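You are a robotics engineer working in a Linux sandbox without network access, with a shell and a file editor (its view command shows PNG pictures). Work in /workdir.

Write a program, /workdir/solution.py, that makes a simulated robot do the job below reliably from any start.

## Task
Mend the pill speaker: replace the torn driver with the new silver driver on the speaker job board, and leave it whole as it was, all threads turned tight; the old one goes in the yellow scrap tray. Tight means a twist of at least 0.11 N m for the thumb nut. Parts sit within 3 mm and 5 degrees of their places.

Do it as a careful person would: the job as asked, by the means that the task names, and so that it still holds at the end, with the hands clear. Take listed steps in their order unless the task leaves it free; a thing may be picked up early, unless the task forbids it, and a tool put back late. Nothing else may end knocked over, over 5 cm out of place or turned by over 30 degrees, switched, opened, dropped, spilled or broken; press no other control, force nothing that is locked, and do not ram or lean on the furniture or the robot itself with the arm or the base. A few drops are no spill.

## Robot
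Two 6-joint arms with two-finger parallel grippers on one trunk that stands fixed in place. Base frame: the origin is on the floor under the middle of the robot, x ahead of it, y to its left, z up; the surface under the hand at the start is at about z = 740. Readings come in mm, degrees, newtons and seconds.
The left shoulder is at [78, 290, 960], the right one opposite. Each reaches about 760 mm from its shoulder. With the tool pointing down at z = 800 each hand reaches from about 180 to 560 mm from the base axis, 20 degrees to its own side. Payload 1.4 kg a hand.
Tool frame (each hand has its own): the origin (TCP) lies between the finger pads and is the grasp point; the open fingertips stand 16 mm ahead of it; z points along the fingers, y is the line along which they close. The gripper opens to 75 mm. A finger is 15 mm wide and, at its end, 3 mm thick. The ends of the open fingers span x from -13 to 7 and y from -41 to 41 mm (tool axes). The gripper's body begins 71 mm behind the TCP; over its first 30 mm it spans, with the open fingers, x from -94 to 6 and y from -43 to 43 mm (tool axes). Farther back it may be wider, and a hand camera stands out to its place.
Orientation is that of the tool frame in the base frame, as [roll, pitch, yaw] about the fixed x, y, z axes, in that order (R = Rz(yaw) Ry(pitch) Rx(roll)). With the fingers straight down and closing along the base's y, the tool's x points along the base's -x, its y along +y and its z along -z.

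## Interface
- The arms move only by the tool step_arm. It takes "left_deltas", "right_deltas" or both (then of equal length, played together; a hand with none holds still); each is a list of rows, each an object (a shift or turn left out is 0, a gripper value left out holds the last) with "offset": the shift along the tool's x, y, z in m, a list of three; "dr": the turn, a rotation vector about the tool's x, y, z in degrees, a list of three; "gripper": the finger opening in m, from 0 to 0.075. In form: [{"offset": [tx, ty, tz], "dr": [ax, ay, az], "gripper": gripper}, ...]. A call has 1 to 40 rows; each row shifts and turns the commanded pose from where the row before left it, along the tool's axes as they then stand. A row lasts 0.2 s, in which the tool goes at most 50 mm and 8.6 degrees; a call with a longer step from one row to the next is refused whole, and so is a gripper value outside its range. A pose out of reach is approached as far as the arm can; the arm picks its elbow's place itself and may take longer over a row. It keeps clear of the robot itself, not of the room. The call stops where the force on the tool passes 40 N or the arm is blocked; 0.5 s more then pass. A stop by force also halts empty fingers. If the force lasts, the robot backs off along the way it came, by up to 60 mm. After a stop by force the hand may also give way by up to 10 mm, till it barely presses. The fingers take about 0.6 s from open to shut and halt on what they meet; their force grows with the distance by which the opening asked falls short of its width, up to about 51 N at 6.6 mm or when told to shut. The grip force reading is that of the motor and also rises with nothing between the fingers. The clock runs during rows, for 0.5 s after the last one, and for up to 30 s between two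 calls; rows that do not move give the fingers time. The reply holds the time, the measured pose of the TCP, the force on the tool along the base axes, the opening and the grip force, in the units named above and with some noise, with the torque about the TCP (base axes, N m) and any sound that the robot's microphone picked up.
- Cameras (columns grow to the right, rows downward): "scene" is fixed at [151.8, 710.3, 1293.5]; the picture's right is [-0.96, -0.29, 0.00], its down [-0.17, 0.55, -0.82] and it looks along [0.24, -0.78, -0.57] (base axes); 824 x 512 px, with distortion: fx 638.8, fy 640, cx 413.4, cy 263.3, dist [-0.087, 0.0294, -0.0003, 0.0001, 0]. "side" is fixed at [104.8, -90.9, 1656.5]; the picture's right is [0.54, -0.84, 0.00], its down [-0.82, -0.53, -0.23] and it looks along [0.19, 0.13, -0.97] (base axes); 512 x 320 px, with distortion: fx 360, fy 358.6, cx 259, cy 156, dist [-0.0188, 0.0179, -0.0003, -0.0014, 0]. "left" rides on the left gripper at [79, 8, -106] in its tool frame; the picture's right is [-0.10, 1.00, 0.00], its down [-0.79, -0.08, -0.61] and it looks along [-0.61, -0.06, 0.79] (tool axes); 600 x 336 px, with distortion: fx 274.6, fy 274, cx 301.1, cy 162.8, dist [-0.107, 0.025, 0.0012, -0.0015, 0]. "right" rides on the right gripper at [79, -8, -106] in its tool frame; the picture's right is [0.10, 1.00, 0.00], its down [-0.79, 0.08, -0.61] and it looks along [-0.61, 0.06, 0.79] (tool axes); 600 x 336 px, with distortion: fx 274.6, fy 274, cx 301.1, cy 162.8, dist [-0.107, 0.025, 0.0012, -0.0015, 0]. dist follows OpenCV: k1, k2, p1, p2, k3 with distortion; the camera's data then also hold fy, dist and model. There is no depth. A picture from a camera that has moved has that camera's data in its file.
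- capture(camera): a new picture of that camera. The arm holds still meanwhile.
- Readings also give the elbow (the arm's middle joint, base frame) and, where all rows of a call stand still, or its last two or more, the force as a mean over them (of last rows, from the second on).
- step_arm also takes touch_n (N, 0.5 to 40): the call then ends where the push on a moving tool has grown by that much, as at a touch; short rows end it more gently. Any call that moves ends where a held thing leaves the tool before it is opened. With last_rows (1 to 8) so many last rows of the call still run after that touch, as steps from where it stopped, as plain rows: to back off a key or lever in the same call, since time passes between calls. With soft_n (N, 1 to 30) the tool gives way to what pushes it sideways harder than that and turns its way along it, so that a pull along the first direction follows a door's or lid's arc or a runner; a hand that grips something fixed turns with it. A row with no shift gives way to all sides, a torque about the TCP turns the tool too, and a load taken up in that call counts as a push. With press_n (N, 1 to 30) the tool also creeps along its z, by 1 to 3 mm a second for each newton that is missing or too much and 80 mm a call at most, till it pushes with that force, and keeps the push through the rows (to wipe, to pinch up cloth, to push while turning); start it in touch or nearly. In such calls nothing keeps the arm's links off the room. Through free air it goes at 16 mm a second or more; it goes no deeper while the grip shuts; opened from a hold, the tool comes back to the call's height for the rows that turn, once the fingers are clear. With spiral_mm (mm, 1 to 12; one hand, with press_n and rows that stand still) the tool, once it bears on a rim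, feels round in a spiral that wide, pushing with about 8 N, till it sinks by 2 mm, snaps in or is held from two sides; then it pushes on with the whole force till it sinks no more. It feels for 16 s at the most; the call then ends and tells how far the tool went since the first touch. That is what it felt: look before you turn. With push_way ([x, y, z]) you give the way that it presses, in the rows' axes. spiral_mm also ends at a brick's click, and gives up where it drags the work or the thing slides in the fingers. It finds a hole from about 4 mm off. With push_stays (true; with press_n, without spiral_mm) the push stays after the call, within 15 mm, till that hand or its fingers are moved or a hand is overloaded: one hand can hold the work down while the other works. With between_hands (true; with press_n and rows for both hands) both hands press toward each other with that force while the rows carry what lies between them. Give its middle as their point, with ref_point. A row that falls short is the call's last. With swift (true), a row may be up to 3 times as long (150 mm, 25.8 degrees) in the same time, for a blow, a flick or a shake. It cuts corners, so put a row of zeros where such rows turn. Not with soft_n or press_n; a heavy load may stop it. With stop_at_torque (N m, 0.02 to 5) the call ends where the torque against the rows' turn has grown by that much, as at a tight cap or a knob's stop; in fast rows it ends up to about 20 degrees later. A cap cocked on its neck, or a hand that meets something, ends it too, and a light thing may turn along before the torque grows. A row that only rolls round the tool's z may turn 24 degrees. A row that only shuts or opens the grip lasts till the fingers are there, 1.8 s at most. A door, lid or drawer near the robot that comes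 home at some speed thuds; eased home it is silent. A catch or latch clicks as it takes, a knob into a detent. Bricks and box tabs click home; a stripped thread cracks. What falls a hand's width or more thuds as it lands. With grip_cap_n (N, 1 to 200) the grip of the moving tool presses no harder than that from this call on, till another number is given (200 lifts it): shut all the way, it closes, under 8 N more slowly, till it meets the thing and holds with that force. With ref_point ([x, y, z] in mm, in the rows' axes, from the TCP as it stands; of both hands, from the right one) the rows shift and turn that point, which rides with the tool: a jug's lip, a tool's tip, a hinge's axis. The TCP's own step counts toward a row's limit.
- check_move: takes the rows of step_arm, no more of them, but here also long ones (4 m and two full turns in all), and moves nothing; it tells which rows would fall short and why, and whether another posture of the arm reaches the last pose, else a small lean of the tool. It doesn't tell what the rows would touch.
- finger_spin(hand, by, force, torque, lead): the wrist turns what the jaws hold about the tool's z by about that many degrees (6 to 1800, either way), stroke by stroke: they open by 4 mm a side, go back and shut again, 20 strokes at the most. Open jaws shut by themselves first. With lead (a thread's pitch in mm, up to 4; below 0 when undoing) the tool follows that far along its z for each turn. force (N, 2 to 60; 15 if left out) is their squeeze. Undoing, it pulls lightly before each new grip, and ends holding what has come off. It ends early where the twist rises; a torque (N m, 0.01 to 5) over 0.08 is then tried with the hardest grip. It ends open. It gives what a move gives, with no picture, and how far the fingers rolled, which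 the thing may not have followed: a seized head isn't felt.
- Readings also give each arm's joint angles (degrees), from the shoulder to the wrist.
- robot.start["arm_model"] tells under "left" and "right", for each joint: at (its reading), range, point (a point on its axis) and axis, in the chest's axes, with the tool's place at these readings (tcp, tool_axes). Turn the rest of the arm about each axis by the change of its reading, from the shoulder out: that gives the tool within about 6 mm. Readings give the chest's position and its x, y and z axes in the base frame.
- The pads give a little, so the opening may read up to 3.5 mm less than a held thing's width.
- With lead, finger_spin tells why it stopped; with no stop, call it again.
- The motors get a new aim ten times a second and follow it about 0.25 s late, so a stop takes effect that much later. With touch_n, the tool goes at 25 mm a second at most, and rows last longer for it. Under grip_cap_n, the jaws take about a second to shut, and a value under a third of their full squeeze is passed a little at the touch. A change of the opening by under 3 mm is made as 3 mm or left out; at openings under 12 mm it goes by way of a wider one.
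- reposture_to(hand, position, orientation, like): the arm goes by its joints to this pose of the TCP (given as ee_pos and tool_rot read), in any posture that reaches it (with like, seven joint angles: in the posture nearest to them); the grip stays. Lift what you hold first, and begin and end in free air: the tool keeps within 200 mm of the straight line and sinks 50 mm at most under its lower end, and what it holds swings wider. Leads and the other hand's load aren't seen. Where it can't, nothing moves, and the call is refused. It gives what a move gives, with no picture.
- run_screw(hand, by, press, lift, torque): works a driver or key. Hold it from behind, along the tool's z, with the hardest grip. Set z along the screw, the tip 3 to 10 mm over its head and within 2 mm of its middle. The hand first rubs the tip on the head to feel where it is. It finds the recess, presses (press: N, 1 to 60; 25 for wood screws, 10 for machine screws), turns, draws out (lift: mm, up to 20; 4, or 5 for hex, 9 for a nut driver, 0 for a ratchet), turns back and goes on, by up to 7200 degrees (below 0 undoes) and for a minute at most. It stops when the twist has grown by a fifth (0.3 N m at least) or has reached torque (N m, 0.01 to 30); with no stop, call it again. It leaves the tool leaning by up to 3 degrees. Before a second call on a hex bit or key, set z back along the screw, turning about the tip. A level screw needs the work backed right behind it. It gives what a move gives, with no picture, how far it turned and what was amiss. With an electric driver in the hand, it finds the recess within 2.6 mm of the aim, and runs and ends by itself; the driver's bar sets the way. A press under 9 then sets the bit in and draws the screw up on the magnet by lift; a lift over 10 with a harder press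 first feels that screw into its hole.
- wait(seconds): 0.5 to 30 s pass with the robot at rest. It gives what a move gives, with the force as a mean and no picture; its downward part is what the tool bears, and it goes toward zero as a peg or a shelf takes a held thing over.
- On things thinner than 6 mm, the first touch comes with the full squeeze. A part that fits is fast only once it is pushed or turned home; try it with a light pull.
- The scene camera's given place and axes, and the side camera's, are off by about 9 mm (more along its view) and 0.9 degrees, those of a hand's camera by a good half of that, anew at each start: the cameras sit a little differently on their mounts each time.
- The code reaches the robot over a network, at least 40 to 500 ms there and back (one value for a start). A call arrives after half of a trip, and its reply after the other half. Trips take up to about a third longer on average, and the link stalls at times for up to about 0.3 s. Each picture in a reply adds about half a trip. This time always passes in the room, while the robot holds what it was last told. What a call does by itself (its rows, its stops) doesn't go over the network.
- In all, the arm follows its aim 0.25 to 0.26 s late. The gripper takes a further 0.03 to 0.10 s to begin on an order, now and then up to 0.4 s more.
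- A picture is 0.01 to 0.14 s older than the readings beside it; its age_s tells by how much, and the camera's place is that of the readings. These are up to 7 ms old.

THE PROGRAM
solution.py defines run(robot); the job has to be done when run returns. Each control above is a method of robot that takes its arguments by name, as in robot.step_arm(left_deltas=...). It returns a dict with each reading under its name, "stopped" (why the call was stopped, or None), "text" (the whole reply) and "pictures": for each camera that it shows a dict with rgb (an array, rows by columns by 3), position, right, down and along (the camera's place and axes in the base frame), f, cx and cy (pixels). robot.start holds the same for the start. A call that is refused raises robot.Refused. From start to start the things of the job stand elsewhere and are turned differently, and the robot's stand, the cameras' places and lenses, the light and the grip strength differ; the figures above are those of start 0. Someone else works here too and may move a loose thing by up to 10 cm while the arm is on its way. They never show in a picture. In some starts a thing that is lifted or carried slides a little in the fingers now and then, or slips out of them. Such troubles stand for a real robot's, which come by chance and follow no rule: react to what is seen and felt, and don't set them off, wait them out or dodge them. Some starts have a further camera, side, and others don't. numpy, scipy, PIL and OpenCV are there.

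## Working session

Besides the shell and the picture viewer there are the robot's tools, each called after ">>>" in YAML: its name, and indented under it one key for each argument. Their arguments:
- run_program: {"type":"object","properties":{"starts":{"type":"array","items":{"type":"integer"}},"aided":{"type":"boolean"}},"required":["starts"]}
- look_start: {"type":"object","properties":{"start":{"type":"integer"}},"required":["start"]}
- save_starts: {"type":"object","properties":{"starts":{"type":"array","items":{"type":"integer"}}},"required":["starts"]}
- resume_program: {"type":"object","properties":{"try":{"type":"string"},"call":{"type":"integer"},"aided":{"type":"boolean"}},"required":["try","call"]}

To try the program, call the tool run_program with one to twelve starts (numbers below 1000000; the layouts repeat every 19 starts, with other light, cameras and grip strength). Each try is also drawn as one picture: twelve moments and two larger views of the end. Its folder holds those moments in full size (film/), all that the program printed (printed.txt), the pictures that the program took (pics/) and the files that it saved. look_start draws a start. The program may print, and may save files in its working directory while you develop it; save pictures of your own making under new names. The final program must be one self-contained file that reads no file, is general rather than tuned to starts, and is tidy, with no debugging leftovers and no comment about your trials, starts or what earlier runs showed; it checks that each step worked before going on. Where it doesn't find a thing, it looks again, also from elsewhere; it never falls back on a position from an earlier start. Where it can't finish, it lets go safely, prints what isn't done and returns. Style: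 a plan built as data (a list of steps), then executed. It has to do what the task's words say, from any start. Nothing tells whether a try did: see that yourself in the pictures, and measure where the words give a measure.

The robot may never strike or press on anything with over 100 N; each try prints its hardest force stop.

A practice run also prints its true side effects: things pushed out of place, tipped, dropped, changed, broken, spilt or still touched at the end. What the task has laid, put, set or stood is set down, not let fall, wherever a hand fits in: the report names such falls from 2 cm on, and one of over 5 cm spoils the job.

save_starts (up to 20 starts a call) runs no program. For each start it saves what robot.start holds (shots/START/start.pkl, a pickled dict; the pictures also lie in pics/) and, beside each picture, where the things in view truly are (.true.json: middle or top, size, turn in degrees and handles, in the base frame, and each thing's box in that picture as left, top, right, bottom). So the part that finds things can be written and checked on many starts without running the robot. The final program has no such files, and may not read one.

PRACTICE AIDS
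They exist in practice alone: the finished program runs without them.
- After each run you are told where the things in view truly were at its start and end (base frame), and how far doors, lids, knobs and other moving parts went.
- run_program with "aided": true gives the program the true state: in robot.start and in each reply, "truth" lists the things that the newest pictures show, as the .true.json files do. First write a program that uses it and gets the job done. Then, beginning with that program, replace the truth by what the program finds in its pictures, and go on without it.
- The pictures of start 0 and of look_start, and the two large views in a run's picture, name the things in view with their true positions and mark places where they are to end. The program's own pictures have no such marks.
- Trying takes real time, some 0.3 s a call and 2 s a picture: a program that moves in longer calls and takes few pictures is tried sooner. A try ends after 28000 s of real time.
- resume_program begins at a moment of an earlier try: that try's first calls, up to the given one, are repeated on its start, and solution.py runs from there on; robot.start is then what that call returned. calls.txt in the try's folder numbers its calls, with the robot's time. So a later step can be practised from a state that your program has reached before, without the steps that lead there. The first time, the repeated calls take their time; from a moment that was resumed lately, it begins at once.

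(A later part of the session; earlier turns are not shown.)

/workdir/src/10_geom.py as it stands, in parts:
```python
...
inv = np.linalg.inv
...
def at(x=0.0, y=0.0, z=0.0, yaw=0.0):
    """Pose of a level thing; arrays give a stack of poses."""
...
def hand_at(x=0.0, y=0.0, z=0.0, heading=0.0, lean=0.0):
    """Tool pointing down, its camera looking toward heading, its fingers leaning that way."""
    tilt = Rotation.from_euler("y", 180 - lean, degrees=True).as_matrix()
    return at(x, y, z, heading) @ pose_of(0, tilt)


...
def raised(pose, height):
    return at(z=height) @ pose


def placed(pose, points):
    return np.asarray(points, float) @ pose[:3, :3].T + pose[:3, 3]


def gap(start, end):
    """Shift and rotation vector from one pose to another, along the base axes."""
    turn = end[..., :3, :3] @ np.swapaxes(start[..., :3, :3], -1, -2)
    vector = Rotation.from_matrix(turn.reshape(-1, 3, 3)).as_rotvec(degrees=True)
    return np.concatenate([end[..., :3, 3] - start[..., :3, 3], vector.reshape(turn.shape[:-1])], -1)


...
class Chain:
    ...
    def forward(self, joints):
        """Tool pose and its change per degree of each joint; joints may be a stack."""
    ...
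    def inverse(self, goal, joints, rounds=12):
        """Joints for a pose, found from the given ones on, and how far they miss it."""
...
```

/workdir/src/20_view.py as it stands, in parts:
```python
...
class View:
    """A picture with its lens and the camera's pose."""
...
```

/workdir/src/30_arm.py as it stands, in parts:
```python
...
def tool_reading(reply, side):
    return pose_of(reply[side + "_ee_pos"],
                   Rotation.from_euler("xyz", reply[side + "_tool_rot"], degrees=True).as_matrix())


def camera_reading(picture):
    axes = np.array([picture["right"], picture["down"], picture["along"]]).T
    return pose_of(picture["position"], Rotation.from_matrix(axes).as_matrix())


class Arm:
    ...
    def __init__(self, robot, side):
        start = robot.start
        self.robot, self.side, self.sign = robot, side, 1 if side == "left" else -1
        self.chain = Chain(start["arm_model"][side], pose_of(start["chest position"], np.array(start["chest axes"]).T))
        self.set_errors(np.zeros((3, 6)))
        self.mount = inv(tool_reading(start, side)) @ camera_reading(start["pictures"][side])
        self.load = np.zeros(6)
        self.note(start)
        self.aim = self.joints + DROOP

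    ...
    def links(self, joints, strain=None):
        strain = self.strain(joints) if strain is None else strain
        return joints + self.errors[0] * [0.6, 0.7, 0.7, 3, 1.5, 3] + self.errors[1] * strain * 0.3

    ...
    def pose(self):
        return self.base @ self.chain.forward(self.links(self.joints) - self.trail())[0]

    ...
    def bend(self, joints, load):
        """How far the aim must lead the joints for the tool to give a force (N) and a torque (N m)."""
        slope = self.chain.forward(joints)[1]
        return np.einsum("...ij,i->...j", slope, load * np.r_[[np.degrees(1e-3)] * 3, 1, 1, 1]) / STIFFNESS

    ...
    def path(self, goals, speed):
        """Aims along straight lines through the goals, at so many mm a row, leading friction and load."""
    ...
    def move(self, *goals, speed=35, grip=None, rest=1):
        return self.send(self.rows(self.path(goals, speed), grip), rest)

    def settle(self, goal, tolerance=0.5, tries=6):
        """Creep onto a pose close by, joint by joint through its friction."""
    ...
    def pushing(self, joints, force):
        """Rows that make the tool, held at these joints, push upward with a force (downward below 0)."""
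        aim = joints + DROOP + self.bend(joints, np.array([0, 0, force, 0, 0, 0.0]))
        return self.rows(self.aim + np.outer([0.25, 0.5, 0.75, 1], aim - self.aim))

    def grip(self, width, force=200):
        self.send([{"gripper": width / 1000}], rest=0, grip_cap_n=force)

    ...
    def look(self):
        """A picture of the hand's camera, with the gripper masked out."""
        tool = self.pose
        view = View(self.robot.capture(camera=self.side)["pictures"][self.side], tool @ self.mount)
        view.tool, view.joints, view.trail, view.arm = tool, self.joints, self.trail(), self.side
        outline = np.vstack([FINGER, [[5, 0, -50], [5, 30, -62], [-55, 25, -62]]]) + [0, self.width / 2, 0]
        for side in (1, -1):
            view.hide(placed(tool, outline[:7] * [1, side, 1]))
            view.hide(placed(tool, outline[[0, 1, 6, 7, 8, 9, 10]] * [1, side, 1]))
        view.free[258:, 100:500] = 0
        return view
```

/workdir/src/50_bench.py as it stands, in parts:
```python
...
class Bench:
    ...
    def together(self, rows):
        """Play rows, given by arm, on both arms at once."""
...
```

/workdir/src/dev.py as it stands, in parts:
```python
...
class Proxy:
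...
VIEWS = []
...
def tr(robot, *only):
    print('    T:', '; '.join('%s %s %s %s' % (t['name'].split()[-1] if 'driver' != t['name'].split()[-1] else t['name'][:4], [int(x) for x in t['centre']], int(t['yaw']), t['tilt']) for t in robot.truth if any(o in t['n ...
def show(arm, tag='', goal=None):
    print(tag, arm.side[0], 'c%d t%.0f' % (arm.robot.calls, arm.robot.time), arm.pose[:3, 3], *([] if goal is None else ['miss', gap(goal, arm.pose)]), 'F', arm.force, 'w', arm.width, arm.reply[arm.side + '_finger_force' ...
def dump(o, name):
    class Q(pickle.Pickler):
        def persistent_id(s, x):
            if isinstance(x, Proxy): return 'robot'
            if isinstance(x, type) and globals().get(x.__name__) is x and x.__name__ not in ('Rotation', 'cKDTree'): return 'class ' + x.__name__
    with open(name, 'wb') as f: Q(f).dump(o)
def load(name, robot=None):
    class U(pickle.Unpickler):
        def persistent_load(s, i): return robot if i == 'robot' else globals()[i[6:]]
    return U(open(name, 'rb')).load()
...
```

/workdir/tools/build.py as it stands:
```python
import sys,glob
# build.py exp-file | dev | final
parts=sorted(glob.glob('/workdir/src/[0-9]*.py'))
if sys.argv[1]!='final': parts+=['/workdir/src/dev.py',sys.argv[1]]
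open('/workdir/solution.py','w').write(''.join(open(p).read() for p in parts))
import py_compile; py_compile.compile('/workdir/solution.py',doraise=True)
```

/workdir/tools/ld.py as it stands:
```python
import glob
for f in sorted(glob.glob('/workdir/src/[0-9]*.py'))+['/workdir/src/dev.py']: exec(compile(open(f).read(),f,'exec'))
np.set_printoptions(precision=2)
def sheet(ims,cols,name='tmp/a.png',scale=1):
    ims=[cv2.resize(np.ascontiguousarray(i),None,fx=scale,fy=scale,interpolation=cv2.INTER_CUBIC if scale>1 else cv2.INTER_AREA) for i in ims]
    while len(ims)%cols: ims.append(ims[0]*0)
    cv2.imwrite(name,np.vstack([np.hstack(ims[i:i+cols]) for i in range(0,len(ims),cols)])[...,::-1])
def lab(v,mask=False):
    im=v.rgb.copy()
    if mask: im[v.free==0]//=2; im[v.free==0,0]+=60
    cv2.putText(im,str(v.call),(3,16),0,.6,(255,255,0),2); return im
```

```bash
cd /workdir; tail -3 runs/010_start0/calls.txt; python - <<'E'
exec(open('tools/ld.py').read())
rec=load('runs/010_start0/rec.pkl'); b=load('runs/010_start0/cal.pkl'); a=b.left
q0=rec[0][1]; G=raised(b.speaker,60); t0=None
for aim,q,s,F in rec:
    e=''
    if s is not None:
        e=placed(at(yaw=19),(a.base@a.chain.forward(a.links(q))[0]@a.mount@s[0])[:3,3]-G[:3,3])
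    print('lag',aim-q,'q',q-q0,e)
E
```

```text
130 156.6 s step_arm
131 157.7 s step_arm
132 158.1 s capture
lag [ 0.28  1.2  -0.83  0.96 -0.36 -0.46] q [0. 0. 0. 0. 0. 0.] 
lag [ 0.36  1.32 -0.64  0.87 -0.22 -0.34] q [-0.02  0.03 -0.03  0.2  -0.04 -0.02] [-0.63 -1.27  0.19]
lag [ 0.4   1.14 -0.32  0.5  -0.19 -0.25] q [ 0.    0.36 -0.21  0.67  0.04 -0.01] 
lag [ 0.43  1.   -0.2   0.42 -0.09 -0.16] q [ 0.03  0.65 -0.17  0.86  0.04  0.01] [-0.45 -1.17  0.14]
lag [ 0.39  1.23 -0.24  0.64  0.02 -0.06] q [0.13 0.57 0.02 0.75 0.04 0.01] 
lag [ 0.41  1.25 -0.14  0.7   0.07  0.02] q [0.17 0.7  0.06 0.79 0.09 0.04] [-0.64 -1.15  0.12]
lag [0.24 1.19 0.04 0.48 0.17 0.2 ] q [ 0.4   0.92  0.03  1.11  0.1  -0.03] 
lag [0.23 1.08 0.28 0.33 0.16 0.24] q [ 0.47  1.18 -0.06  1.37  0.21  0.03] [-0.86 -0.84  0.34]
lag [0.28 1.05 0.38 0.24 0.25 0.34] q [ 0.48  1.35 -0.01  1.56  0.23  0.03] 
lag [ 0.33  1.38 -0.23  0.64  0.41  0.44] q [0.49 1.17 0.76 1.27 0.17 0.04] [-0.85 -1.08  0.17]
lag [ 0.28  1.48 -0.22  0.62  0.48  0.56] q [0.59 1.22 0.9  1.4  0.21 0.03] 
lag [ 0.24  1.6  -0.29  0.65  0.57  0.46] q [0.7  1.25 1.11 1.47 0.22 0.23] [-0.95 -0.49  0.22]
lag [ 0.22  0.92 -0.17  0.26  0.57  0.43] q [0.78 2.08 1.14 1.96 0.33 0.37] 
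lag [ 0.27  1.04 -0.03  0.41  0.68  0.52] q [0.79 2.11 1.15 1.92 0.33 0.38] [-0.8  -0.75  0.07]
lag [ 0.26  1.26 -0.03  0.56  0.58  0.65] q [0.86 2.05 1.31 1.87 0.53 0.35] 
lag [ 0.35  1.39 -0.11  0.59  0.69  0.5 ] q [0.83 2.07 1.54 1.94 0.52 0.61] [-1.06 -0.48  0.27]
lag [0.28 1.02 0.2  0.38 0.55 0.51] q [0.96 2.58 1.38 2.26 0.77 0.71] 
lag [0.34 1.28 0.05 0.55 0.58 0.61] q [0.96 2.47 1.67 2.2  0.84 0.71] [-1.24 -0.49  0.24]
lag [0.19 1.29 0.18 0.46 0.47 0.61] q [1.17 2.61 1.69 2.4  1.05 0.81] 
lag [0.26 1.05 0.07 0.29 0.61 0.57] q [1.16 3.   1.95 2.67 1.02 0.96] [-1.29 -0.46  0.17]
lag [0.32 1.23 0.13 0.45 0.71 0.68] q [1.16 2.97 2.04 2.61 1.02 0.96] 
lag [0.35 1.4  0.25 0.55 0.73 0.75] q [1.19 2.95 2.07 2.62 1.12 0.99] [-1.54 -0.28  0.17]
lag [0.28 1.19 0.2  0.4  0.62 0.63] q [1.2  3.01 1.97 2.67 1.11 1.  ] 
lag [ 0.25  1.06 -0.    0.35  0.61  0.56] q [1.17 2.99 2.03 2.61 1.02 0.97] [-1.37 -0.45  0.09]
lag [ 0.15  0.85 -0.02  0.15  0.42  0.42] q [1.21 3.05 1.89 2.7  1.11 1.01] 
lag [ 0.13  0.7  -0.17  0.06  0.4   0.35] q [1.17 3.05 1.89 2.69 1.02 0.97] [-1.14 -0.49  0.13]
lag [ 0.08  0.52 -0.23 -0.1   0.31  0.16] q [1.15 3.08 1.8  2.74 1.   1.05] 
lag [ 0.09  0.34 -0.29 -0.24  0.29  0.12] q [1.09 3.11 1.72 2.77 0.92 0.99] [-0.77 -0.36  0.23]
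lag [ 0.03  0.19 -0.44 -0.34  0.19  0.01] q [1.09 3.11 1.72 2.77 0.92 0.99] 
lag [-0.09  0.06 -0.6  -0.37  0.07 -0.15] q [1.14 3.09 1.72 2.69 0.93 1.05] [-0.54 -0.79  0.21]
lag [ 0.01 -0.15 -0.64 -0.49  0.05 -0.2 ] q [0.99 3.16 1.61 2.71 0.84 0.99] 
lag [-0.05 -0.37 -0.34 -0.7  -0.11 -0.32] q [0.99 3.22 1.16 2.81 0.91 1.01] [-1.13  0.44 -0.29]
lag [-0.03 -0.46 -0.38 -0.63 -0.1  -0.35] q [0.91 3.16 1.05 2.64 0.79 0.93] 
lag [-0.11 -0.57 -0.58 -0.03 -0.25 -0.5 ] q [0.93 3.12 1.1  1.93 0.84 0.98] [-0.2   0.58  0.13]
lag [-0.19 -0.74 -0.64 -0.2  -0.35 -0.63] q [0.95 3.14 1.02 2.   0.83 1.  ] 
lag [-0.15 -0.96 -0.47 -0.4  -0.34 -0.44] q [0.85 3.21 0.69 2.1  0.71 0.71] [-0.05  0.67  0.33]
lag [-0.21 -0.98 -0.76  0.01 -0.45 -0.56] q [0.85 3.08 0.83 1.58 0.72 0.72] 
lag [-0.25 -1.27 -0.63 -0.33 -0.54 -0.65] q [0.83 3.23 0.55 1.82 0.7  0.71] [0.06 0.66 0.36]
lag [-0.31 -1.35 -0.75 -0.31 -0.62 -0.56] q [0.83 3.16 0.52 1.69 0.67 0.51] 
lag [-0.38 -1.54 -0.8  -0.44 -0.51 -0.77] q [0.84 3.19 0.42 1.72 0.46 0.62] [0.4  0.43 0.33]
lag [-0.41 -1.64 -0.94 -0.47 -0.59 -0.56] q [0.81 3.15 0.42 1.64 0.44 0.3 ] 
lag [-0.41 -1.69 -1.17 -0.15 -0.49 -0.61] q [0.75 3.04 0.49 1.21 0.23 0.25] [0.36 0.49 0.3 ]
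lag [-0.42 -1.97 -0.4  -0.41 -0.53 -0.68] q [ 0.69  3.17 -0.42  1.38  0.16  0.21] 
lag [-0.45 -1.88 -0.58 -0.42 -0.58 -0.86] q [ 0.67  2.93 -0.4   1.27  0.11  0.29] [0.7  0.39 0.52]
lag [-0.52 -2.14 -0.45 -0.59 -0.76 -0.58] q [ 0.67  3.04 -0.68  1.34  0.19 -0.09] 
lag [-0.34 -2.05 -0.57 -0.58 -0.54 -0.66] q [ 0.44  2.8  -0.7   1.23 -0.14 -0.12] [0.86 0.58 0.18]
lag [-0.39 -2.21 -0.18 -0.69 -0.54 -0.76] q [ 0.43  2.82 -1.25  1.23 -0.24 -0.12] 
lag [-0.44 -1.9  -0.4  -0.44 -0.52 -0.58] q [ 0.42  2.35 -1.18  0.88 -0.37 -0.41] [1.03 0.54 0.3 ]
lag [-0.42 -2.08 -0.45 -0.6  -0.54 -0.59] q [ 0.33  2.38 -1.28  0.94 -0.46 -0.5 ] 
lag [-0.28 -2.06 -0.46 -0.54 -0.32 -0.71] q [ 0.14  2.22 -1.42  0.77 -0.78 -0.49] [ 0.74  0.33 -0.11]
lag [-0.31 -1.96 -0.81 -0.4  -0.51 -0.59] q [ 0.1   1.97 -1.22  0.52 -0.7  -0.72] 
lag [-0.38 -1.14 -1.04  0.13 -0.59 -0.73] q [ 0.12  0.99 -1.14 -0.11 -0.72 -0.68] [0.73 0.46 0.17]
```

```bash
cd /workdir; python - <<'E'
exec(open('tools/ld.py').read())
import json
rec=load('runs/010_start0/rec.pkl'); b=load('runs/010_start0/cal.pkl'); a=b.left
G=raised(b.speaker,60)
fs=sorted(glob.glob('runs/010_start0/pics/*left.json'))[-26:]
st=pickle.load(open('shots/0/start.pkl','rb')); M0=inv(tool_reading(st,'left'))@camera_reading(st['pictures']['left'])
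rows=[r for r in rec if r[2] is not None]; A=[];Y=[];Y2=[]
for f,(aim,q,s,F) in zip(fs,rows):
    j=json.load(open(f)); j=j.get('camera',j); C=camera_reading(j); q2=a.chain.inverse(C@inv(M0),q)[0]
    e=placed(at(yaw=19),(a.base@a.chain.forward(a.links(q))[0]@a.mount@s[0])[:3,3]-G[:3,3])
    T=a.base@a.chain.forward(a.links(q2))[0]@a.mount@s[0]
    e2=placed(at(yaw=19),T[:3,3]-G[:3,3])
    print(aim-q2,q2-q,e,e2,gap(G,T)[3:]@at(yaw=-19)[:3,:3]); A.append(np.r_[aim-q2,q2[1]]);Y.append(e2)
A=np.array(A);Y=np.array(Y)
print(a.chain.forward(q)[1][:3].T@at(yaw=-19)[:3,:3])
for cols in ([1],[2],[3],[1,2,3],[1,6],[1,2,3,6],[0],[4],[0,4]):
    X=np.c_[A[:,cols],np.ones(len(A))]; c=np.linalg.lstsq(X,Y,rcond=None)[0]; print(cols,c[:-1].T.tolist().__repr__()[:0],c[:-1].T.ravel(),(Y-X@c).std(0))
E
```

```text
[ 0.37  1.33 -0.74  0.94 -0.3  -0.36] [-0.01 -0.01  0.1  -0.07  0.08  0.02] [-0.63 -1.27  0.19] [-0.69 -0.9  -0.12] [ 0.05  0.34 -0.16]
[ 0.38  1.02 -0.35  0.5  -0.17 -0.21] [ 0.05 -0.02  0.14 -0.08  0.08  0.04] [-0.45 -1.17  0.14] [-0.81 -1.19 -0.29] [ 0.11  0.43 -0.16]
[ 0.43  1.28 -0.25  0.77  0.02  0.07] [-0.02 -0.03  0.12 -0.07  0.05 -0.06] [-0.64 -1.15  0.12] [-0.77 -0.74 -0.12] [ 0.14  0.22 -0.18]
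[0.25 1.18 0.03 0.48 0.14 0.2 ] [-0.02 -0.1   0.26 -0.15  0.02  0.05] [-0.86 -0.84  0.34] [-1.18 -0.59  0.03] [ 0.18  0.37 -0.12]
[ 0.34  1.29 -0.11  0.51  0.33  0.41] [-0.01  0.1  -0.13  0.13  0.08  0.03] [-0.85 -1.08  0.17] [-0.96 -0.7   0.02] [ 0.15  0.4  -0.14]
[ 0.17  1.67 -0.45  0.74  0.47  0.3 ] [ 0.06 -0.07  0.17 -0.09  0.1   0.16] [-0.95 -0.49  0.22] [-1.26 -0.67  0.02] [ 0.26  0.36 -0.1 ]
[ 0.25  1.14 -0.24  0.55  0.66  0.5 ] [ 0.01 -0.1   0.21 -0.15  0.02  0.02] [-0.8  -0.75  0.07] [-0.96 -0.77 -0.03] [ 0.25  0.4  -0.13]
[ 0.28  1.39 -0.23  0.69  0.61  0.45] [ 0.07  0.    0.12 -0.1   0.08  0.06] [-1.06 -0.48  0.27] [-1.27 -0.71 -0.24] [ 0.29  0.46 -0.13]
[ 0.32  1.36 -0.14  0.72  0.55  0.6 ] [ 0.02 -0.08  0.2  -0.17  0.03  0.  ] [-1.24 -0.49  0.24] [-1.32 -0.53 -0.03] [ 0.23  0.53 -0.13]
[0.23 1.05 0.03 0.37 0.53 0.47] [ 0.03 -0.    0.03 -0.07  0.08  0.1 ] [-1.29 -0.46  0.17] [-1.14 -0.52 -0.  ] [ 0.31  0.58 -0.12]
[0.33 1.34 0.31 0.57 0.66 0.66] [ 0.02  0.05 -0.06 -0.02  0.06  0.09] [-1.54 -0.28  0.17] [-1.29 -0.34 -0.04] [ 0.38  0.6  -0.15]
[ 0.21  1.11 -0.1   0.46  0.5   0.45] [ 0.04 -0.04  0.09 -0.11  0.11  0.11] [-1.37 -0.45  0.09] [-1.25 -0.49 -0.05] [ 0.29  0.57 -0.15]
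[ 0.1   0.7  -0.2   0.13  0.33  0.25] [ 0.03  0.    0.03 -0.07  0.07  0.1 ] [-1.14 -0.49  0.13] [-1.01 -0.57 -0.06] [ 0.27  0.46 -0.12]
[ 0.04  0.35 -0.36 -0.12  0.2   0.05] [ 0.04 -0.02  0.07 -0.12  0.09  0.07] [-0.77 -0.36  0.23] [-0.61 -0.47 -0.03] [ 0.12  0.53 -0.1 ]
[-0.1   0.14 -0.76 -0.25  0.02 -0.16] [ 0.02 -0.08  0.16 -0.11  0.05  0.01] [-0.54 -0.79  0.21] [-0.68 -0.75  0.1 ] [ 0.13  0.37 -0.08]
[-0.05 -0.44 -0.04 -0.7  -0.11 -0.35] [-0.    0.07 -0.29  0.01 -0.    0.03] [-1.13  0.44 -0.29] [0.14 0.19 0.12] [0.11 0.46 0.09]
[-0.16 -0.53 -0.61  0.04 -0.31 -0.55] [ 0.05 -0.04  0.04 -0.07  0.05  0.04] [-0.2   0.58  0.13] [-0.01  0.32  0.21] [0.08 0.39 0.1 ]
[-0.21 -0.95 -0.47 -0.38 -0.45 -0.45] [ 0.06 -0.01  0.   -0.02  0.11  0.01] [-0.05  0.67  0.33] [0.02 0.57 0.35] [-0.01  0.56  0.09]
[-0.26 -1.16 -0.85 -0.19 -0.61 -0.67] [ 0.01 -0.12  0.22 -0.14  0.08  0.02] [0.06 0.66 0.36] [-0.11  0.86  0.33] [-0.05  0.44  0.17]
[-0.38 -1.43 -1.01 -0.29 -0.54 -0.77] [-0.   -0.11  0.21 -0.16  0.04  0.  ] [0.4  0.43 0.33] [0.32 0.58 0.23] [-0.09  0.26  0.16]
[-0.37 -1.67 -1.23 -0.06 -0.49 -0.61] [-0.04 -0.02  0.06 -0.09 -0.   -0.  ] [0.36 0.49 0.3 ] [0.54 0.78 0.13] [-0.12  0.18  0.16]
[-0.46 -1.8  -0.79 -0.26 -0.67 -0.87] [ 0.02 -0.08  0.21 -0.15  0.09  0.01] [0.7  0.39 0.52] [0.55 0.59 0.26] [-0.01  0.02  0.25]
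[-0.37 -1.91 -0.85 -0.38 -0.56 -0.67] [ 0.03 -0.14  0.28 -0.2   0.03  0.01] [0.86 0.58 0.18] [0.67 0.5  0.03] [-0.14  0.37  0.16]
[-0.48 -1.87 -0.45 -0.42 -0.53 -0.61] [ 0.03 -0.02  0.05 -0.02  0.01  0.03] [1.03 0.54 0.3 ] [0.89 0.35 0.28] [-0.14  0.25  0.18]
[-0.32 -1.8  -0.77 -0.27 -0.42 -0.77] [ 0.04 -0.26  0.31 -0.27  0.1   0.06] [ 0.74  0.33 -0.11] [1.07 0.29 0.38] [-0.11  0.14  0.19]
[-0.37 -1.1  -1.1   0.2  -0.61 -0.68] [-0.02 -0.04  0.07 -0.07  0.02 -0.05] [0.73 0.46 0.17] [0.87 0.67 0.17] [-0.13  0.08  0.16]
[[-1.43 -7.26  0.  ]
 [-1.84  0.33 -7.05]
 [-4.53  0.82 -3.34]
 [-4.07  0.74  1.03]
 [ 0.51  2.86 -0.11]
 [ 0.   -0.77 -0.02]]
[1]  [-0.59 -0.44 -0.11] [0.24 0.27 0.1 ]
[2]  [-1.5  -1.   -0.22] [0.54 0.48 0.15]
[3]  [-1.3  -0.99 -0.28] [0.52 0.42 0.12]
[1, 2, 3]  [-0.67 -0.05  0.32 -0.57  0.23  0.29 -0.11  0.05 -0.04] [0.22 0.26 0.1 ]
[1, 6]  [-0.65 -0.21 -0.41  0.09 -0.1   0.02] [0.16 0.26 0.1 ]
[1, 2, 3, 6]  [-0.64  0.09 -0.16 -0.24 -0.6   0.12  0.65  0.18 -0.11  0.04 -0.02  0.01] [0.15 0.23 0.1 ]
[0]  [-2.34 -1.83 -0.47] [0.34 0.27 0.1 ]
[4]  [-1.52 -1.01 -0.24] [0.37 0.4  0.13]
[0, 4]  [-1.39 -0.78 -1.66 -0.14 -0.47  0.  ] [0.27 0.27 0.1 ]
```

```bash
cd /workdir; python - <<'E'
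exec(open('tools/ld.py').read())
import json
import matplotlib
E
python - <<'E'
exec(open('/workdir/tools/ld.py').read())
import json
rec=load('runs/010_start0/rec.pkl'); b=load('runs/010_start0/cal.pkl'); a=b.left
G=raised(b.speaker,60)
fs=sorted(glob.glob('runs/010_start0/pics/*left.json'))[-26:]
st=pickle.load(open('shots/0/start.pkl','rb')); M0=inv(tool_reading(st,'left'))@camera_reading(st['pictures']['left'])
rows=[r for r in rec if r[2] is not None]; F=inv(at(*G[:3,3],-30)); z=None
for f,(aim,q,s,Fo) in zip(fs,rows):
    j=json.load(open(f)); j=j.get('camera',j); C=camera_reading(j); q2=a.chain.inverse(C@inv(M0),q)[0]
    Tr=F@a.base@a.chain.forward(a.links(q2))[0]; Tt=F@G@inv(s[0])@inv(a.mount); Ta=F@a.base@a.chain.forward(a.links(aim))[0]
    if z is None: z=Tt
    print('aim',gap(z,Ta)[:3].round(1),'read',gap(z,Tr),'true',gap(z,Tt),'F',Fo.round(1))
E
```

```text
aim [-3.3 -4.5 -6.4] read [-0.25 -1.06 -0.23 -0.02  0.34 -0.16] true [0. 0. 0. 0. 0. 0.] F [-2.6  1.   1.6]
aim [-6.1 -5.  -9.4] read [-3.69 -1.76 -3.77  0.03  1.51 -0.2 ] true [-3.43 -0.38 -3.36  0.    1.07 -0.04] F [-5.3  2.6  0. ]
aim [ -9.   -5.4 -12.4] read [-4.46 -2.18 -4.83  0.05  1.69 -0.34] true [-4.02 -1.2  -4.65 -0.04  1.45 -0.17] F [-0.4  1.9  1.3]
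aim [-11.9  -5.9 -15.3] read [-7.42 -4.25 -7.37  0.13  2.61 -0.55] true [-6.62 -3.36 -7.31  0.02  2.21 -0.43] F [-3.1  2.2  1.4]
aim [-14.8  -6.3 -18.2] read [-10.59  -4.48  -9.99   0.13   3.41  -0.58] true [-10.01  -3.55  -9.95   0.05   2.99  -0.45] F [ 0.7 -0.1  1.7]
aim [-17.8  -6.8 -21. ] read [-13.35  -6.67 -11.6    0.21   3.95  -0.54] true [-12.45  -5.66 -11.57   0.02   3.54  -0.44] F [0.2 1.8 1.6]
aim [-20.7  -7.2 -23.8] read [-17.11  -6.91 -17.16   0.21   5.24  -0.57] true [-16.5   -5.89 -17.11   0.04   4.8   -0.45] F [1.3 0.7 0.9]
aim [-23.7  -7.6 -26.5] read [-18.91  -7.06 -18.45   0.47   5.66  -0.41] true [-18.    -6.04 -18.2    0.28   5.16  -0.28] F [-0.6  1.   0.6]
aim [-26.7  -8.  -29.2] read [-21.4   -6.92 -21.14   0.74   6.38  -0.45] true [-20.41  -6.11 -21.12   0.61   5.81  -0.33] F [-0.7  1.6  1.8]
aim [-29.7  -8.4 -31.8] read [-25.61  -8.02 -25.     1.     7.66  -0.33] true [-24.77  -7.25 -25.05   0.79   7.04  -0.22] F [-1.8  1.7  1.5]
aim [-32.7  -8.8 -34.4] read [-25.79  -7.94 -25.13   1.07   7.71  -0.33] true [-24.78  -7.3  -25.15   0.81   7.04  -0.2 ] F [-1.1  2.1  2.4]
aim [-29.7  -8.4 -31.8] read [-25.74  -8.07 -25.16   1.03   7.64  -0.33] true [-24.78  -7.32 -25.16   0.85   7.03  -0.19] F [ 1.5 -1.   2.8]
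aim [-26.7  -8.  -29.2] read [-25.5   -8.09 -25.11   0.98   7.67  -0.32] true [-24.75  -7.29 -25.09   0.8    7.17  -0.21] F [-2.9  2.1  2.3]
aim [-23.7  -7.6 -26.5] read [-25.11  -7.88 -24.97   0.9    7.63  -0.27] true [-24.77  -7.31 -25.     0.87   7.08  -0.17] F [-2.9  1.8  1. ]
aim [-20.7  -7.2 -23.8] read [-25.1   -8.17 -24.8    0.87   7.56  -0.3 ] true [-24.68  -7.3  -24.93   0.81   7.17  -0.22] F [-2.1  2.4  0. ]
aim [-17.8  -6.8 -21. ] read [-21.75  -7.1  -23.3    0.78   7.07  -0.14] true [-22.02  -7.31 -23.45   0.77   6.59  -0.22] F [-5.7  2.7 -0.9]
aim [-14.8  -6.3 -18.2] read [-18.69  -7.03 -23.86   0.78   6.17  -0.14] true [-18.75  -7.34 -24.07   0.78   5.78  -0.23] F [ 2.9 -2.9 -0.7]
aim [-11.9  -5.9 -15.3] read [-17.75  -6.51 -23.08   0.69   6.08  -0.37] true [-17.86  -7.11 -23.44   0.81   5.53  -0.45] F [-4.   1.3 -1.7]
aim [ -9.   -5.4 -12.4] read [-16.25  -6.12 -23.13   0.65   5.65  -0.29] true [-16.13  -6.99 -23.45   0.8    5.23  -0.45] F [-2.8  0.5 -2.2]
aim [-6.1 -5.  -9.4] read [-15.07  -6.78 -22.63   0.37   5.38  -0.38] true [-15.37  -7.47 -22.86   0.51   5.14  -0.54] F [ 0.5 -1.8 -1.9]
aim [-3.3 -4.5 -6.4] read [-12.84  -6.33 -22.44   0.09   4.81  -0.62] true [-13.28  -7.26 -22.57   0.25   4.65  -0.77] F [ 2.2 -3.1 -1.8]
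aim [-0.5 -4.  -3.4] read [ -8.86  -6.22 -18.8    0.08   3.9   -0.55] true [ -9.31  -6.96 -19.06   0.1    3.88  -0.79] F [ 3.9 -2.1 -1.2]
aim [ 2.3 -3.5 -0.3] read [ -6.99  -5.22 -16.75  -0.24   3.38  -0.73] true [ -7.71  -5.97 -16.73  -0.03   3.05  -0.89] F [-0.1 -0.7 -2.5]
aim [ 5.1 -3.   2.9] read [ -2.29  -5.56 -12.1   -0.46   2.17  -1.  ] true [ -3.22  -6.22 -12.33  -0.27   1.95  -1.18] F [ 1.  -1.9 -2.1]
aim [ 7.9 -2.4  6. ] read [-0.09 -4.32 -9.78 -0.77  1.45 -0.78] true [ -1.16  -4.94 -10.12  -0.63   1.34  -0.96] F [ 2.9 -2.2 -1.1]
aim [10.6 -1.9  9.3] read [ 4.5  -3.57 -3.13 -0.74 -0.19 -1.03] true [ 3.73 -4.56 -3.28 -0.6  -0.24 -1.19] F [ 4.9 -3.6 -0.7]Traceback (most recent call last):
  File "<stdin>", line 3, in <module>
ModuleNotFoundError: No module named 'matplotlib'
```

```bash
cd /workdir
python - <<'E'
s=open('src/30_arm.py').read()
s=s.replace('''        self.mount = inv(tool_reading(start, side)) @ camera_reading(start["pictures"][side])
''','''        self.mount = self.given_mount = inv(tool_reading(start, side)) @ camera_reading(start["pictures"][side])
''')
s=s.replace('''        tool = self.pose
        view = View(self.robot.capture(camera=self.side)["pictures"][self.side], tool @ self.mount)
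''','''        picture = self.robot.capture(camera=self.side)["pictures"][self.side]
        self.joints = self.chain.inverse(camera_reading(picture) @ inv(self.given_mount), self.joints)[0]
        tool = self.pose
        view = View(picture, tool @ self.mount)
''')
open('src/30_arm.py','w').write(s)
E
cat > exp/e3.py <<'E'
def run(robot):
    robot = Proxy(robot, 48); b = load('/workdir/runs/010_start0/cal.pkl', robot); L, R = b.arms
    st = pickle.load(open('/workdir/shots/0/start.pkl', 'rb'))
    for a in b.arms: a.given_mount = inv(tool_reading(st, a.side)) @ camera_reading(st['pictures'][a.side])
    try:
        S = b.speaker
        hold = S @ hand_at(-40, 0, 17, 0, 30); pull = S @ hand_at(35, 0, 51, 180, 42)
        R.move(raised(hold, 90), speed=45); R.move(raised(hold, 62), speed=15); show(R, 'hover', raised(hold, 62))
        R.move(hold, speed=12); show(R, 'hold', hold); R.settle(hold, 1.2); show(R, 'hold', hold)
        L.move(raised(pull, 70), speed=45); L.move(raised(pull, 35), speed=15); L.move(pull, speed=12); show(L, 'pull', pull); L.settle(pull, 1.2); show(L, 'pull', pull)
        dump(b, 'prepull.pkl'); print('checkpoint', robot.calls)
        R.grip(0); L.grip(0); show(R); show(L); robot.capture(camera='scene'); tr(robot, 'housing', 'grille')
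        qr, ql, z0 = R.joints, L.joints, L.pose[2, 3]
        for F in range(4, 38, 3):
            b.together({R: R.pushing(qr, -min(F + 12, 38)), L: L.pushing(ql, F)})
            print(F, 'L', gap(pull, L.pose), L.force, L.width, 'R', gap(hold, R.pose), R.force, R.width)
            if L.pose[2, 3] > z0 + 22: break
        robot.capture(camera='scene'); tr(robot, 'housing', 'grille')
        dump(b, 'pulled.pkl'); print('checkpoint', robot.calls)
    finally:
        dump(VIEWS, 'views.pkl')
E
python tools/build.py exp/e3.py
```

```text
(no output)
```

>>> resume_program:
  try: "010_start0"
  call: 48
  aided: true

```text
start 0: the program ran to its end; ended at 110 s after 21 calls; force stops 0; side effects: pill case is still touched; pill grille is still touched; picture: runs/011_start0/film.png
truly, at the start (base frame, mm): pill speaker housing middle [405.0, 91.0, 776.0], turned -109.0 degrees; silver driver middle [323.0, 259.0, 762.0], turned -83.0 degrees; pill speaker grille middle [405.0, 91.0, 790.0], turned -109.0 degrees; yellow scrap tray top [291.0, -118.0, 753.0], turned 148.0 degrees; scrap tray middle [291.0, -118.0, 759.0], turned -32.0 degrees; speaker job board middle [315.0, 46.0, 744.0], turned -89.0 degrees; parts rest middle [220.0, 44.0, 756.0], turned -89.0 degrees; solder reel middle [181.0, -340.0, 754.0], turned -85.0 degrees; speaker leaflet middle [612.0, 61.0, 873.0], turned -90.0 degrees; solder reel middle [181.0, -426.0, 754.0], turned -94.0 degrees; wooden caddy middle [421.0, -430.0, 762.0], turned -90.0 degrees
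truly, at the end (base frame, mm): pill speaker housing middle [404.0, 91.0, 776.0], turned -110.0 degrees; silver driver middle [323.0, 259.0, 762.0], turned -83.0 degrees; pill speaker grille middle [404.0, 91.0, 790.0], turned -110.0 degrees; yellow scrap tray top [291.0, -118.0, 753.0], turned 148.0 degrees; speaker job board middle [315.0, 46.0, 744.0], turned -89.0 degrees; speaker leaflet middle [612.0, 61.0, 873.0], turned -90.0 degrees; parts rest middle [220.0, 44.0, 756.0], turned -89.0 degrees; scrap tray middle [291.0, -118.0, 759.0], turned -32.0 degrees; blue cloth middle [597.0, 384.0, 762.0], its own corners [[616.0, 322.0, 741.0], [536.0, 291.0, 758.0], [568.0, 447.0, 741.0], [738.0, 339.0, 760.0]], 19% lying open
hover r c50 t84 [393.6  52.9 824.9] miss [-2.1 -2.9 -3.1 -0.6  0.5  0.1] F [0.3 1.9 2.5] w 75.0 0.0
hold r c51 t86 [392.2  52.  764.7] miss [-3.5 -3.8 -1.3 -0.9  1.  -0.5] F [1.1 0.2 6.5] w 75.0 0.2
hold r c55 t91 [395.3  56.3 766. ] miss [-0.5  0.5 -0.   0.3  0.2 -0. ] F [-1.7 -2.8  0.8] w 75.0 0.1
pull l c58 t98 [420.9 125.6 870. ] miss [ 0.2 -0.9 70.   0.3 -0.1  0.3] F [ 0.5 -0.5  2. ] w 75.0 0.0
pull l c64 t104 [420.3 126.8 864.2] miss [-0.5  0.3 64.2  0.3 -0.2  0.4] F [0.3 0.8 1.8] w 75.0 0.1
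checkpoint 64
 r c66 t107 [394.1  57.5 765.9] F [-3.7 -4.1  0.7] w 57.8 51.2
 l c66 t107 [424.5 128.2 864.2] F [-0.5  0.   1.6] w 0.0 34.0
    T: housing [404, 91, 777] -110 0; grille [404, 91, 790] -110 0
4 L [ 65.7 -14.8 116.8  -0.3  -1.6   1.4] [-7.8  2.  -2.1] 0.0 R [-3.1  0.6 -1.5 -0.5  0.4 -0.1] [ 1.1 -0.6 12.2] 57.8
    T: housing [404, 91, 776] -110 0; grille [404, 91, 790] -110 0
checkpoint 69
```

```bash
cd /workdir; cat > exp/e4.py <<'E'
def run(robot):
    robot = Proxy(robot, 48); b = load('/workdir/runs/010_start0/cal.pkl', robot); L, R = b.arms
    S = b.speaker; first = True
    def ok(pose):
        nonlocal first
        aim = L.aim; rows = L.rows(L.path([raised(pose, 90), pose], 45)); L.aim = aim
        rep = robot.check_move(left_deltas=rows)
        if first: print({k: v for k, v in rep.items() if k != 'pictures'}); first = False
        return rep['text']
    for hl in (30, 40):
        hold = S @ hand_at(-40, 0, 19, 0, hl)
        R.move(raised(hold, 90), speed=45); R.move(hold, speed=12)
        for lean in (30, 42, 55):
            for d in (60, 75, 90, 105, 120, 135):
                t = ok(S @ hand_at(d - 40, 0, 51, 180, lean)); print(hl, lean, d, t[:150].replace('\n', ' | '))
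E
python tools/build.py exp/e4.py
```

```text
(no output)
```

>>> resume_program:
  try: "010_start0"
  call: 48

```text
start 0: the program ran to its end; ended at 98 s after 40 calls; force stops 0; side effects: none; picture: runs/012_start0/film.png
truly, at the start (base frame, mm): pill speaker housing middle [405.0, 91.0, 776.0], turned -109.0 degrees; silver driver middle [323.0, 259.0, 762.0], turned -83.0 degrees; pill speaker grille middle [405.0, 91.0, 790.0], turned -109.0 degrees; yellow scrap tray top [291.0, -118.0, 753.0], turned 148.0 degrees; scrap tray middle [291.0, -118.0, 759.0], turned -32.0 degrees; speaker job board middle [315.0, 46.0, 744.0], turned -89.0 degrees; parts rest middle [220.0, 44.0, 756.0], turned -89.0 degrees; solder reel middle [181.0, -340.0, 754.0], turned -85.0 degrees; speaker leaflet middle [612.0, 61.0, 873.0], turned -90.0 degrees; solder reel middle [181.0, -426.0, 754.0], turned -94.0 degrees; wooden caddy middle [421.0, -430.0, 762.0], turned -90.0 degrees
truly, at the end (base frame, mm): pill speaker housing middle [405.0, 91.0, 776.0], turned -109.0 degrees; silver driver middle [323.0, 259.0, 762.0], turned -83.0 degrees; pill speaker grille middle [405.0, 91.0, 790.0], turned -109.0 degrees; yellow scrap tray top [291.0, -118.0, 753.0], turned 148.0 degrees; speaker job board middle [315.0, 46.0, 744.0], turned -89.0 degrees; parts rest middle [220.0, 44.0, 756.0], turned -89.0 degrees; scrap tray middle [291.0, -118.0, 759.0], turned -32.0 degrees; speaker leaflet middle [612.0, 61.0, 873.0], turned -90.0 degrees; blue cloth middle [597.0, 384.0, 762.0], its own corners [[616.0, 322.0, 741.0], [536.0, 291.0, 758.0], [568.0, 447.0, 741.0], [738.0, 339.0, 760.0]], 19% lying open; solder reel middle [181.0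, -340.0, 754.0], turned -85.0 degrees
{'stopped': None, 'text': 'left hand would fall short: row 17, 18, 19, 20, 21 (row 17: the arm would meet the other arm; short by 11.0 mm and 5.0 degrees; another posture of the arm reaches the last pose)', 'left hand would fall short': 'row 17, 18, 19, 20, 21 (row 17: the arm would meet the other arm; short by 11.0 mm and 5.0 degrees; another posture of the arm reaches the last pose)'}
30 30 60 left hand would fall short: row 17, 18, 19, 20, 21 (row 17: the arm would meet the other arm; short by 11.0 mm and 5.0 degrees; another posture of the
30 30 75 left hand would fall short: row 18, 19, 20, 21 (row 18: the arm would meet the other arm; short by 10.0 mm and 4.0 degrees; another posture of the arm
30 30 90 left hand would fall short: row 19, 20, 21 (row 19: the arm would meet the other arm; short by 21.0 mm and 1.0 degrees; another posture of the arm rea
30 30 105 every row is in reach
30 30 120 every row is in reach
30 30 135 every row is in reach
30 42 60 left hand would fall short: row 18, 19, 20, 21 (row 18: the arm would meet the other arm; short by 3.0 mm and 1.0 degrees; another posture of the arm 
30 42 75 left hand would fall short: row 20, 21 (row 20: the arm would meet the other arm; short by 31.0 mm and 0.0 degrees; another posture of the arm reaches
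30 42 90 every row is in reach
30 42 105 every row is in reach
30 42 120 every row is in reach
30 42 135 every row is in reach
30 55 60 every row is in reach
30 55 75 every row is in reach
30 55 90 every row is in reach
30 55 105 every row is in reach
30 55 120 every row is in reach
30 55 135 every row is in reach
40 30 60 left hand would fall short: row 19, 20, 21 (row 19: the arm would meet the other arm; short by 17.0 mm and 1.0 degrees; another posture of the arm rea
40 30 75 every row is in reach
40 30 90 every row is in reach
40 30 105 every row is in reach
40 30 120 every row is in reach
40 30 135 every row is in reach
40 42 60 every row is in reach
40 42 75 every row is in reach
40 42 90 every row is in reach
40 42 105 every row is in reach
40 42 120 every row is in reach
40 42 135 every row is in reach
40 55 60 every row is in reach
40 55 75 every row is in reach
40 55 90 every row is in reach
40 55 105 every row is in reach
40 55 120 every row is in reach
40 55 135 every row is in reach
```

```bash
cd /workdir
sed -i 's/hand_at(-40, 0, 17, 0, 30); pull = S @ hand_at(35, 0, 51, 180, 42)/hand_at(-35, 0, 17, 0, 36); pull = S @ hand_at(35, 0, 51, 180, 45)/' exp/e3.py; python tools/build.py exp/e3.py
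```

```text
(no output)
```

>>> resume_program:
  try: "010_start0"
  call: 48
  aided: true

```text
start 0: the program ran to its end; ended at 131 s after 29 calls; force stops 0; side effects: pill case is still touched; pill grille is still touched; picture: runs/013_start0/film.png
truly, at the start (base frame, mm): pill speaker housing middle [405.0, 91.0, 776.0], turned -109.0 degrees; silver driver middle [323.0, 259.0, 762.0], turned -83.0 degrees; pill speaker grille middle [405.0, 91.0, 790.0], turned -109.0 degrees; yellow scrap tray top [291.0, -118.0, 753.0], turned 148.0 degrees; scrap tray middle [291.0, -118.0, 759.0], turned -32.0 degrees; speaker job board middle [315.0, 46.0, 744.0], turned -89.0 degrees; parts rest middle [220.0, 44.0, 756.0], turned -89.0 degrees; solder reel middle [181.0, -340.0, 754.0], turned -85.0 degrees; speaker leaflet middle [612.0, 61.0, 873.0], turned -90.0 degrees; solder reel middle [181.0, -426.0, 754.0], turned -94.0 degrees; wooden caddy middle [421.0, -430.0, 762.0], turned -90.0 degrees
truly, at the end (base frame, mm): pill speaker housing middle [405.0, 91.0, 777.0], turned -109.0 degrees; silver driver middle [323.0, 259.0, 762.0], turned -83.0 degrees; pill speaker grille middle [405.0, 91.0, 801.0], turned -109.0 degrees; yellow scrap tray top [291.0, -118.0, 753.0], turned 148.0 degrees; speaker job board middle [315.0, 46.0, 744.0], turned -89.0 degrees; parts rest middle [220.0, 44.0, 756.0], turned -89.0 degrees; speaker leaflet middle [612.0, 61.0, 873.0], turned -90.0 degrees; scrap tray middle [291.0, -118.0, 759.0], turned -32.0 degrees; blue cloth middle [597.0, 384.0, 762.0], its own corners [[616.0, 322.0, 741.0], [536.0, 291.0, 758.0], [568.0, 447.0, 741.0], [738.0, 339.0, 760.0]], 19% lying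 open; solder reel middle [181.0, -340.0, 754.0], turned -85.0 degrees
hover r c50 t84 [395.7  57.  823.7] miss [-1.7 -3.6 -4.3 -0.7  0.5 -0.1] F [-0.1  1.4  2.3] w 75.0 0.0
hold r c51 t86 [392.4  57.7 764.3] miss [-5.  -2.8 -1.7 -0.9  0.9 -0. ] F [-0.2 -1.1  6.4] w 75.0 0.2
hold r c56 t92 [397.4  59.7 765.3] miss [-0.  -0.8 -0.7 -0.1  0.2 -0.2] F [-1.  1.  2.] w 75.0 0.1
pull l c59 t100 [419.  128.4 797.6] miss [-1.7  1.9 -2.4  0.4  0.3  0.1] F [ 1.5 -0.6  0.7] w 75.0 0.0
pull l c61 t103 [419.8 126.9 799.6] miss [-1.   0.4 -0.4  0.3  0.3 -0.1] F [-1.8 -0.5 -2.5] w 75.0 0.0
checkpoint 61
 r c63 t106 [396.5  58.3 763.9] F [-1.1 -0.8  2.2] w 58.0 51.6
 l c63 t106 [421.5 126.9 799.8] F [-0.4 -1.  -0.4] w 57.1 50.8
    T: housing [405, 91, 776] -109 0; grille [405, 91, 790] -109 0
4 L [ 1.   1.1 -0.2  0.1 -0.1 -0. ] [ 3.  -0.9 -0.3] 57.1 R [-4.  -3.4 -4.3 -1.   0.7  0.1] [-0.1 -0.5 15.1] 58.0
7 L [ 0.9  1.2 -0.1  0.   0.  -0.1] [ 1.9 -0.6 -2.8] 57.1 R [-3.3 -5.3 -5.1 -1.2  0.9 -0. ] [-0.9 -1.3 19.2] 58.0
10 L [ 0.3  0.4  0.1  0.   0.  -0.1] [ 2.7 -0.6 -5.6] 57.1 R [-5.  -7.1 -6.9 -1.5  1.1 -0.1] [-1.3 -1.1 21.7] 58.0
13 L [ 0.7  0.2  5.6 -0.2  0.1 -0.1] [ 1.6  0.2 -7. ] 57.1 R [-5.9 -8.2 -8.6 -1.8  1.3 -0. ] [-2.3 -1.9 24.2] 58.0
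16 L [ 0.7  0.8 11.1 -0.3  0.1  0.1] [ 0.9  0.1 -8.3] 57.1 R [ -7.1  -9.7 -12.4  -2.1   1.7   0. ] [-0.9 -0.7 25.7] 58.0
19 L [-0.2 -0.1 12.1 -0.3  0.2  0.2] [  2.6  -0.1 -10.5] 57.1 R [ -7.  -10.5 -12.9  -2.2   1.7   0. ] [-1.7 -1.  28.6] 58.0
22 L [-0.6 -0.5 12.6 -0.3  0.4  0.3] [  2.4  -0.4 -14.1] 57.1 R [ -7.4 -11.4 -13.3  -2.3   1.8  -0.1] [-1.  -0.2 31.4] 58.0
25 L [-0.7 -0.2 13.2 -0.4  0.5  0.4] [  3.7  -0.3 -16. ] 57.1 R [ -8.5 -10.8 -13.7  -2.5   1.9   0.1] [-1.5 -1.6 34.6] 58.0
28 L [-1.2 -0.9 13.6 -0.4  0.6  0.3] [  5.1  -0.1 -18.8] 57.1 R [ -8.5 -11.  -13.8  -2.5   1.8   0.1] [ 0.2  0.  35.5] 58.0
   ! 74 step_arm stopped in row 6 (right hand): the arm was blocked (hand on something outside); the commanded pose is now the measured one None
31 L [-0.7  0.3 13.   0.1  0.5  0.4] [  0.4  -0.8 -22.2] 57.1 R [-2.2 -3.1 -3.3 -0.5  0.3  0.2] [ 0.4  0.5 36.2] 58.0
34 L [-1.2 -0.6 12.7  0.1  0.5  0.3] [ 3.2 -0.1 -3.2] 57.1 R [-1.6 -1.5 -1.9 -0.2  0.1  0.4] [-0.8 -0.1  2.4] 57.8
37 L [-1.6 -1.  13.  -0.   0.6  0.2] [ 0.1 -0.  -5.8] 57.1 R [-1.6 -1.5 -1.9 -0.2  0.1  0.4] [-0.9 -0.2  2.5] 57.8
    T: housing [405, 91, 777] -109 0; grille [405, 91, 801] -109 4
checkpoint 77
```

```bash
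cd /workdir; ls runs/013_start0/pics | grep png; python - <<'E'
import cv2,glob,numpy as np
f=sorted(glob.glob('runs/013_start0/pics/*scene.png'))[-2:]
cv2.imwrite('tmp/a.png',np.hstack([cv2.resize(cv2.imread(x)[130:380,230:500],None,fx=2.6,fy=2.6,interpolation=cv2.INTER_CUBIC) for x in f]))
E
```

```text
082_scene.png
098_scene.png
```

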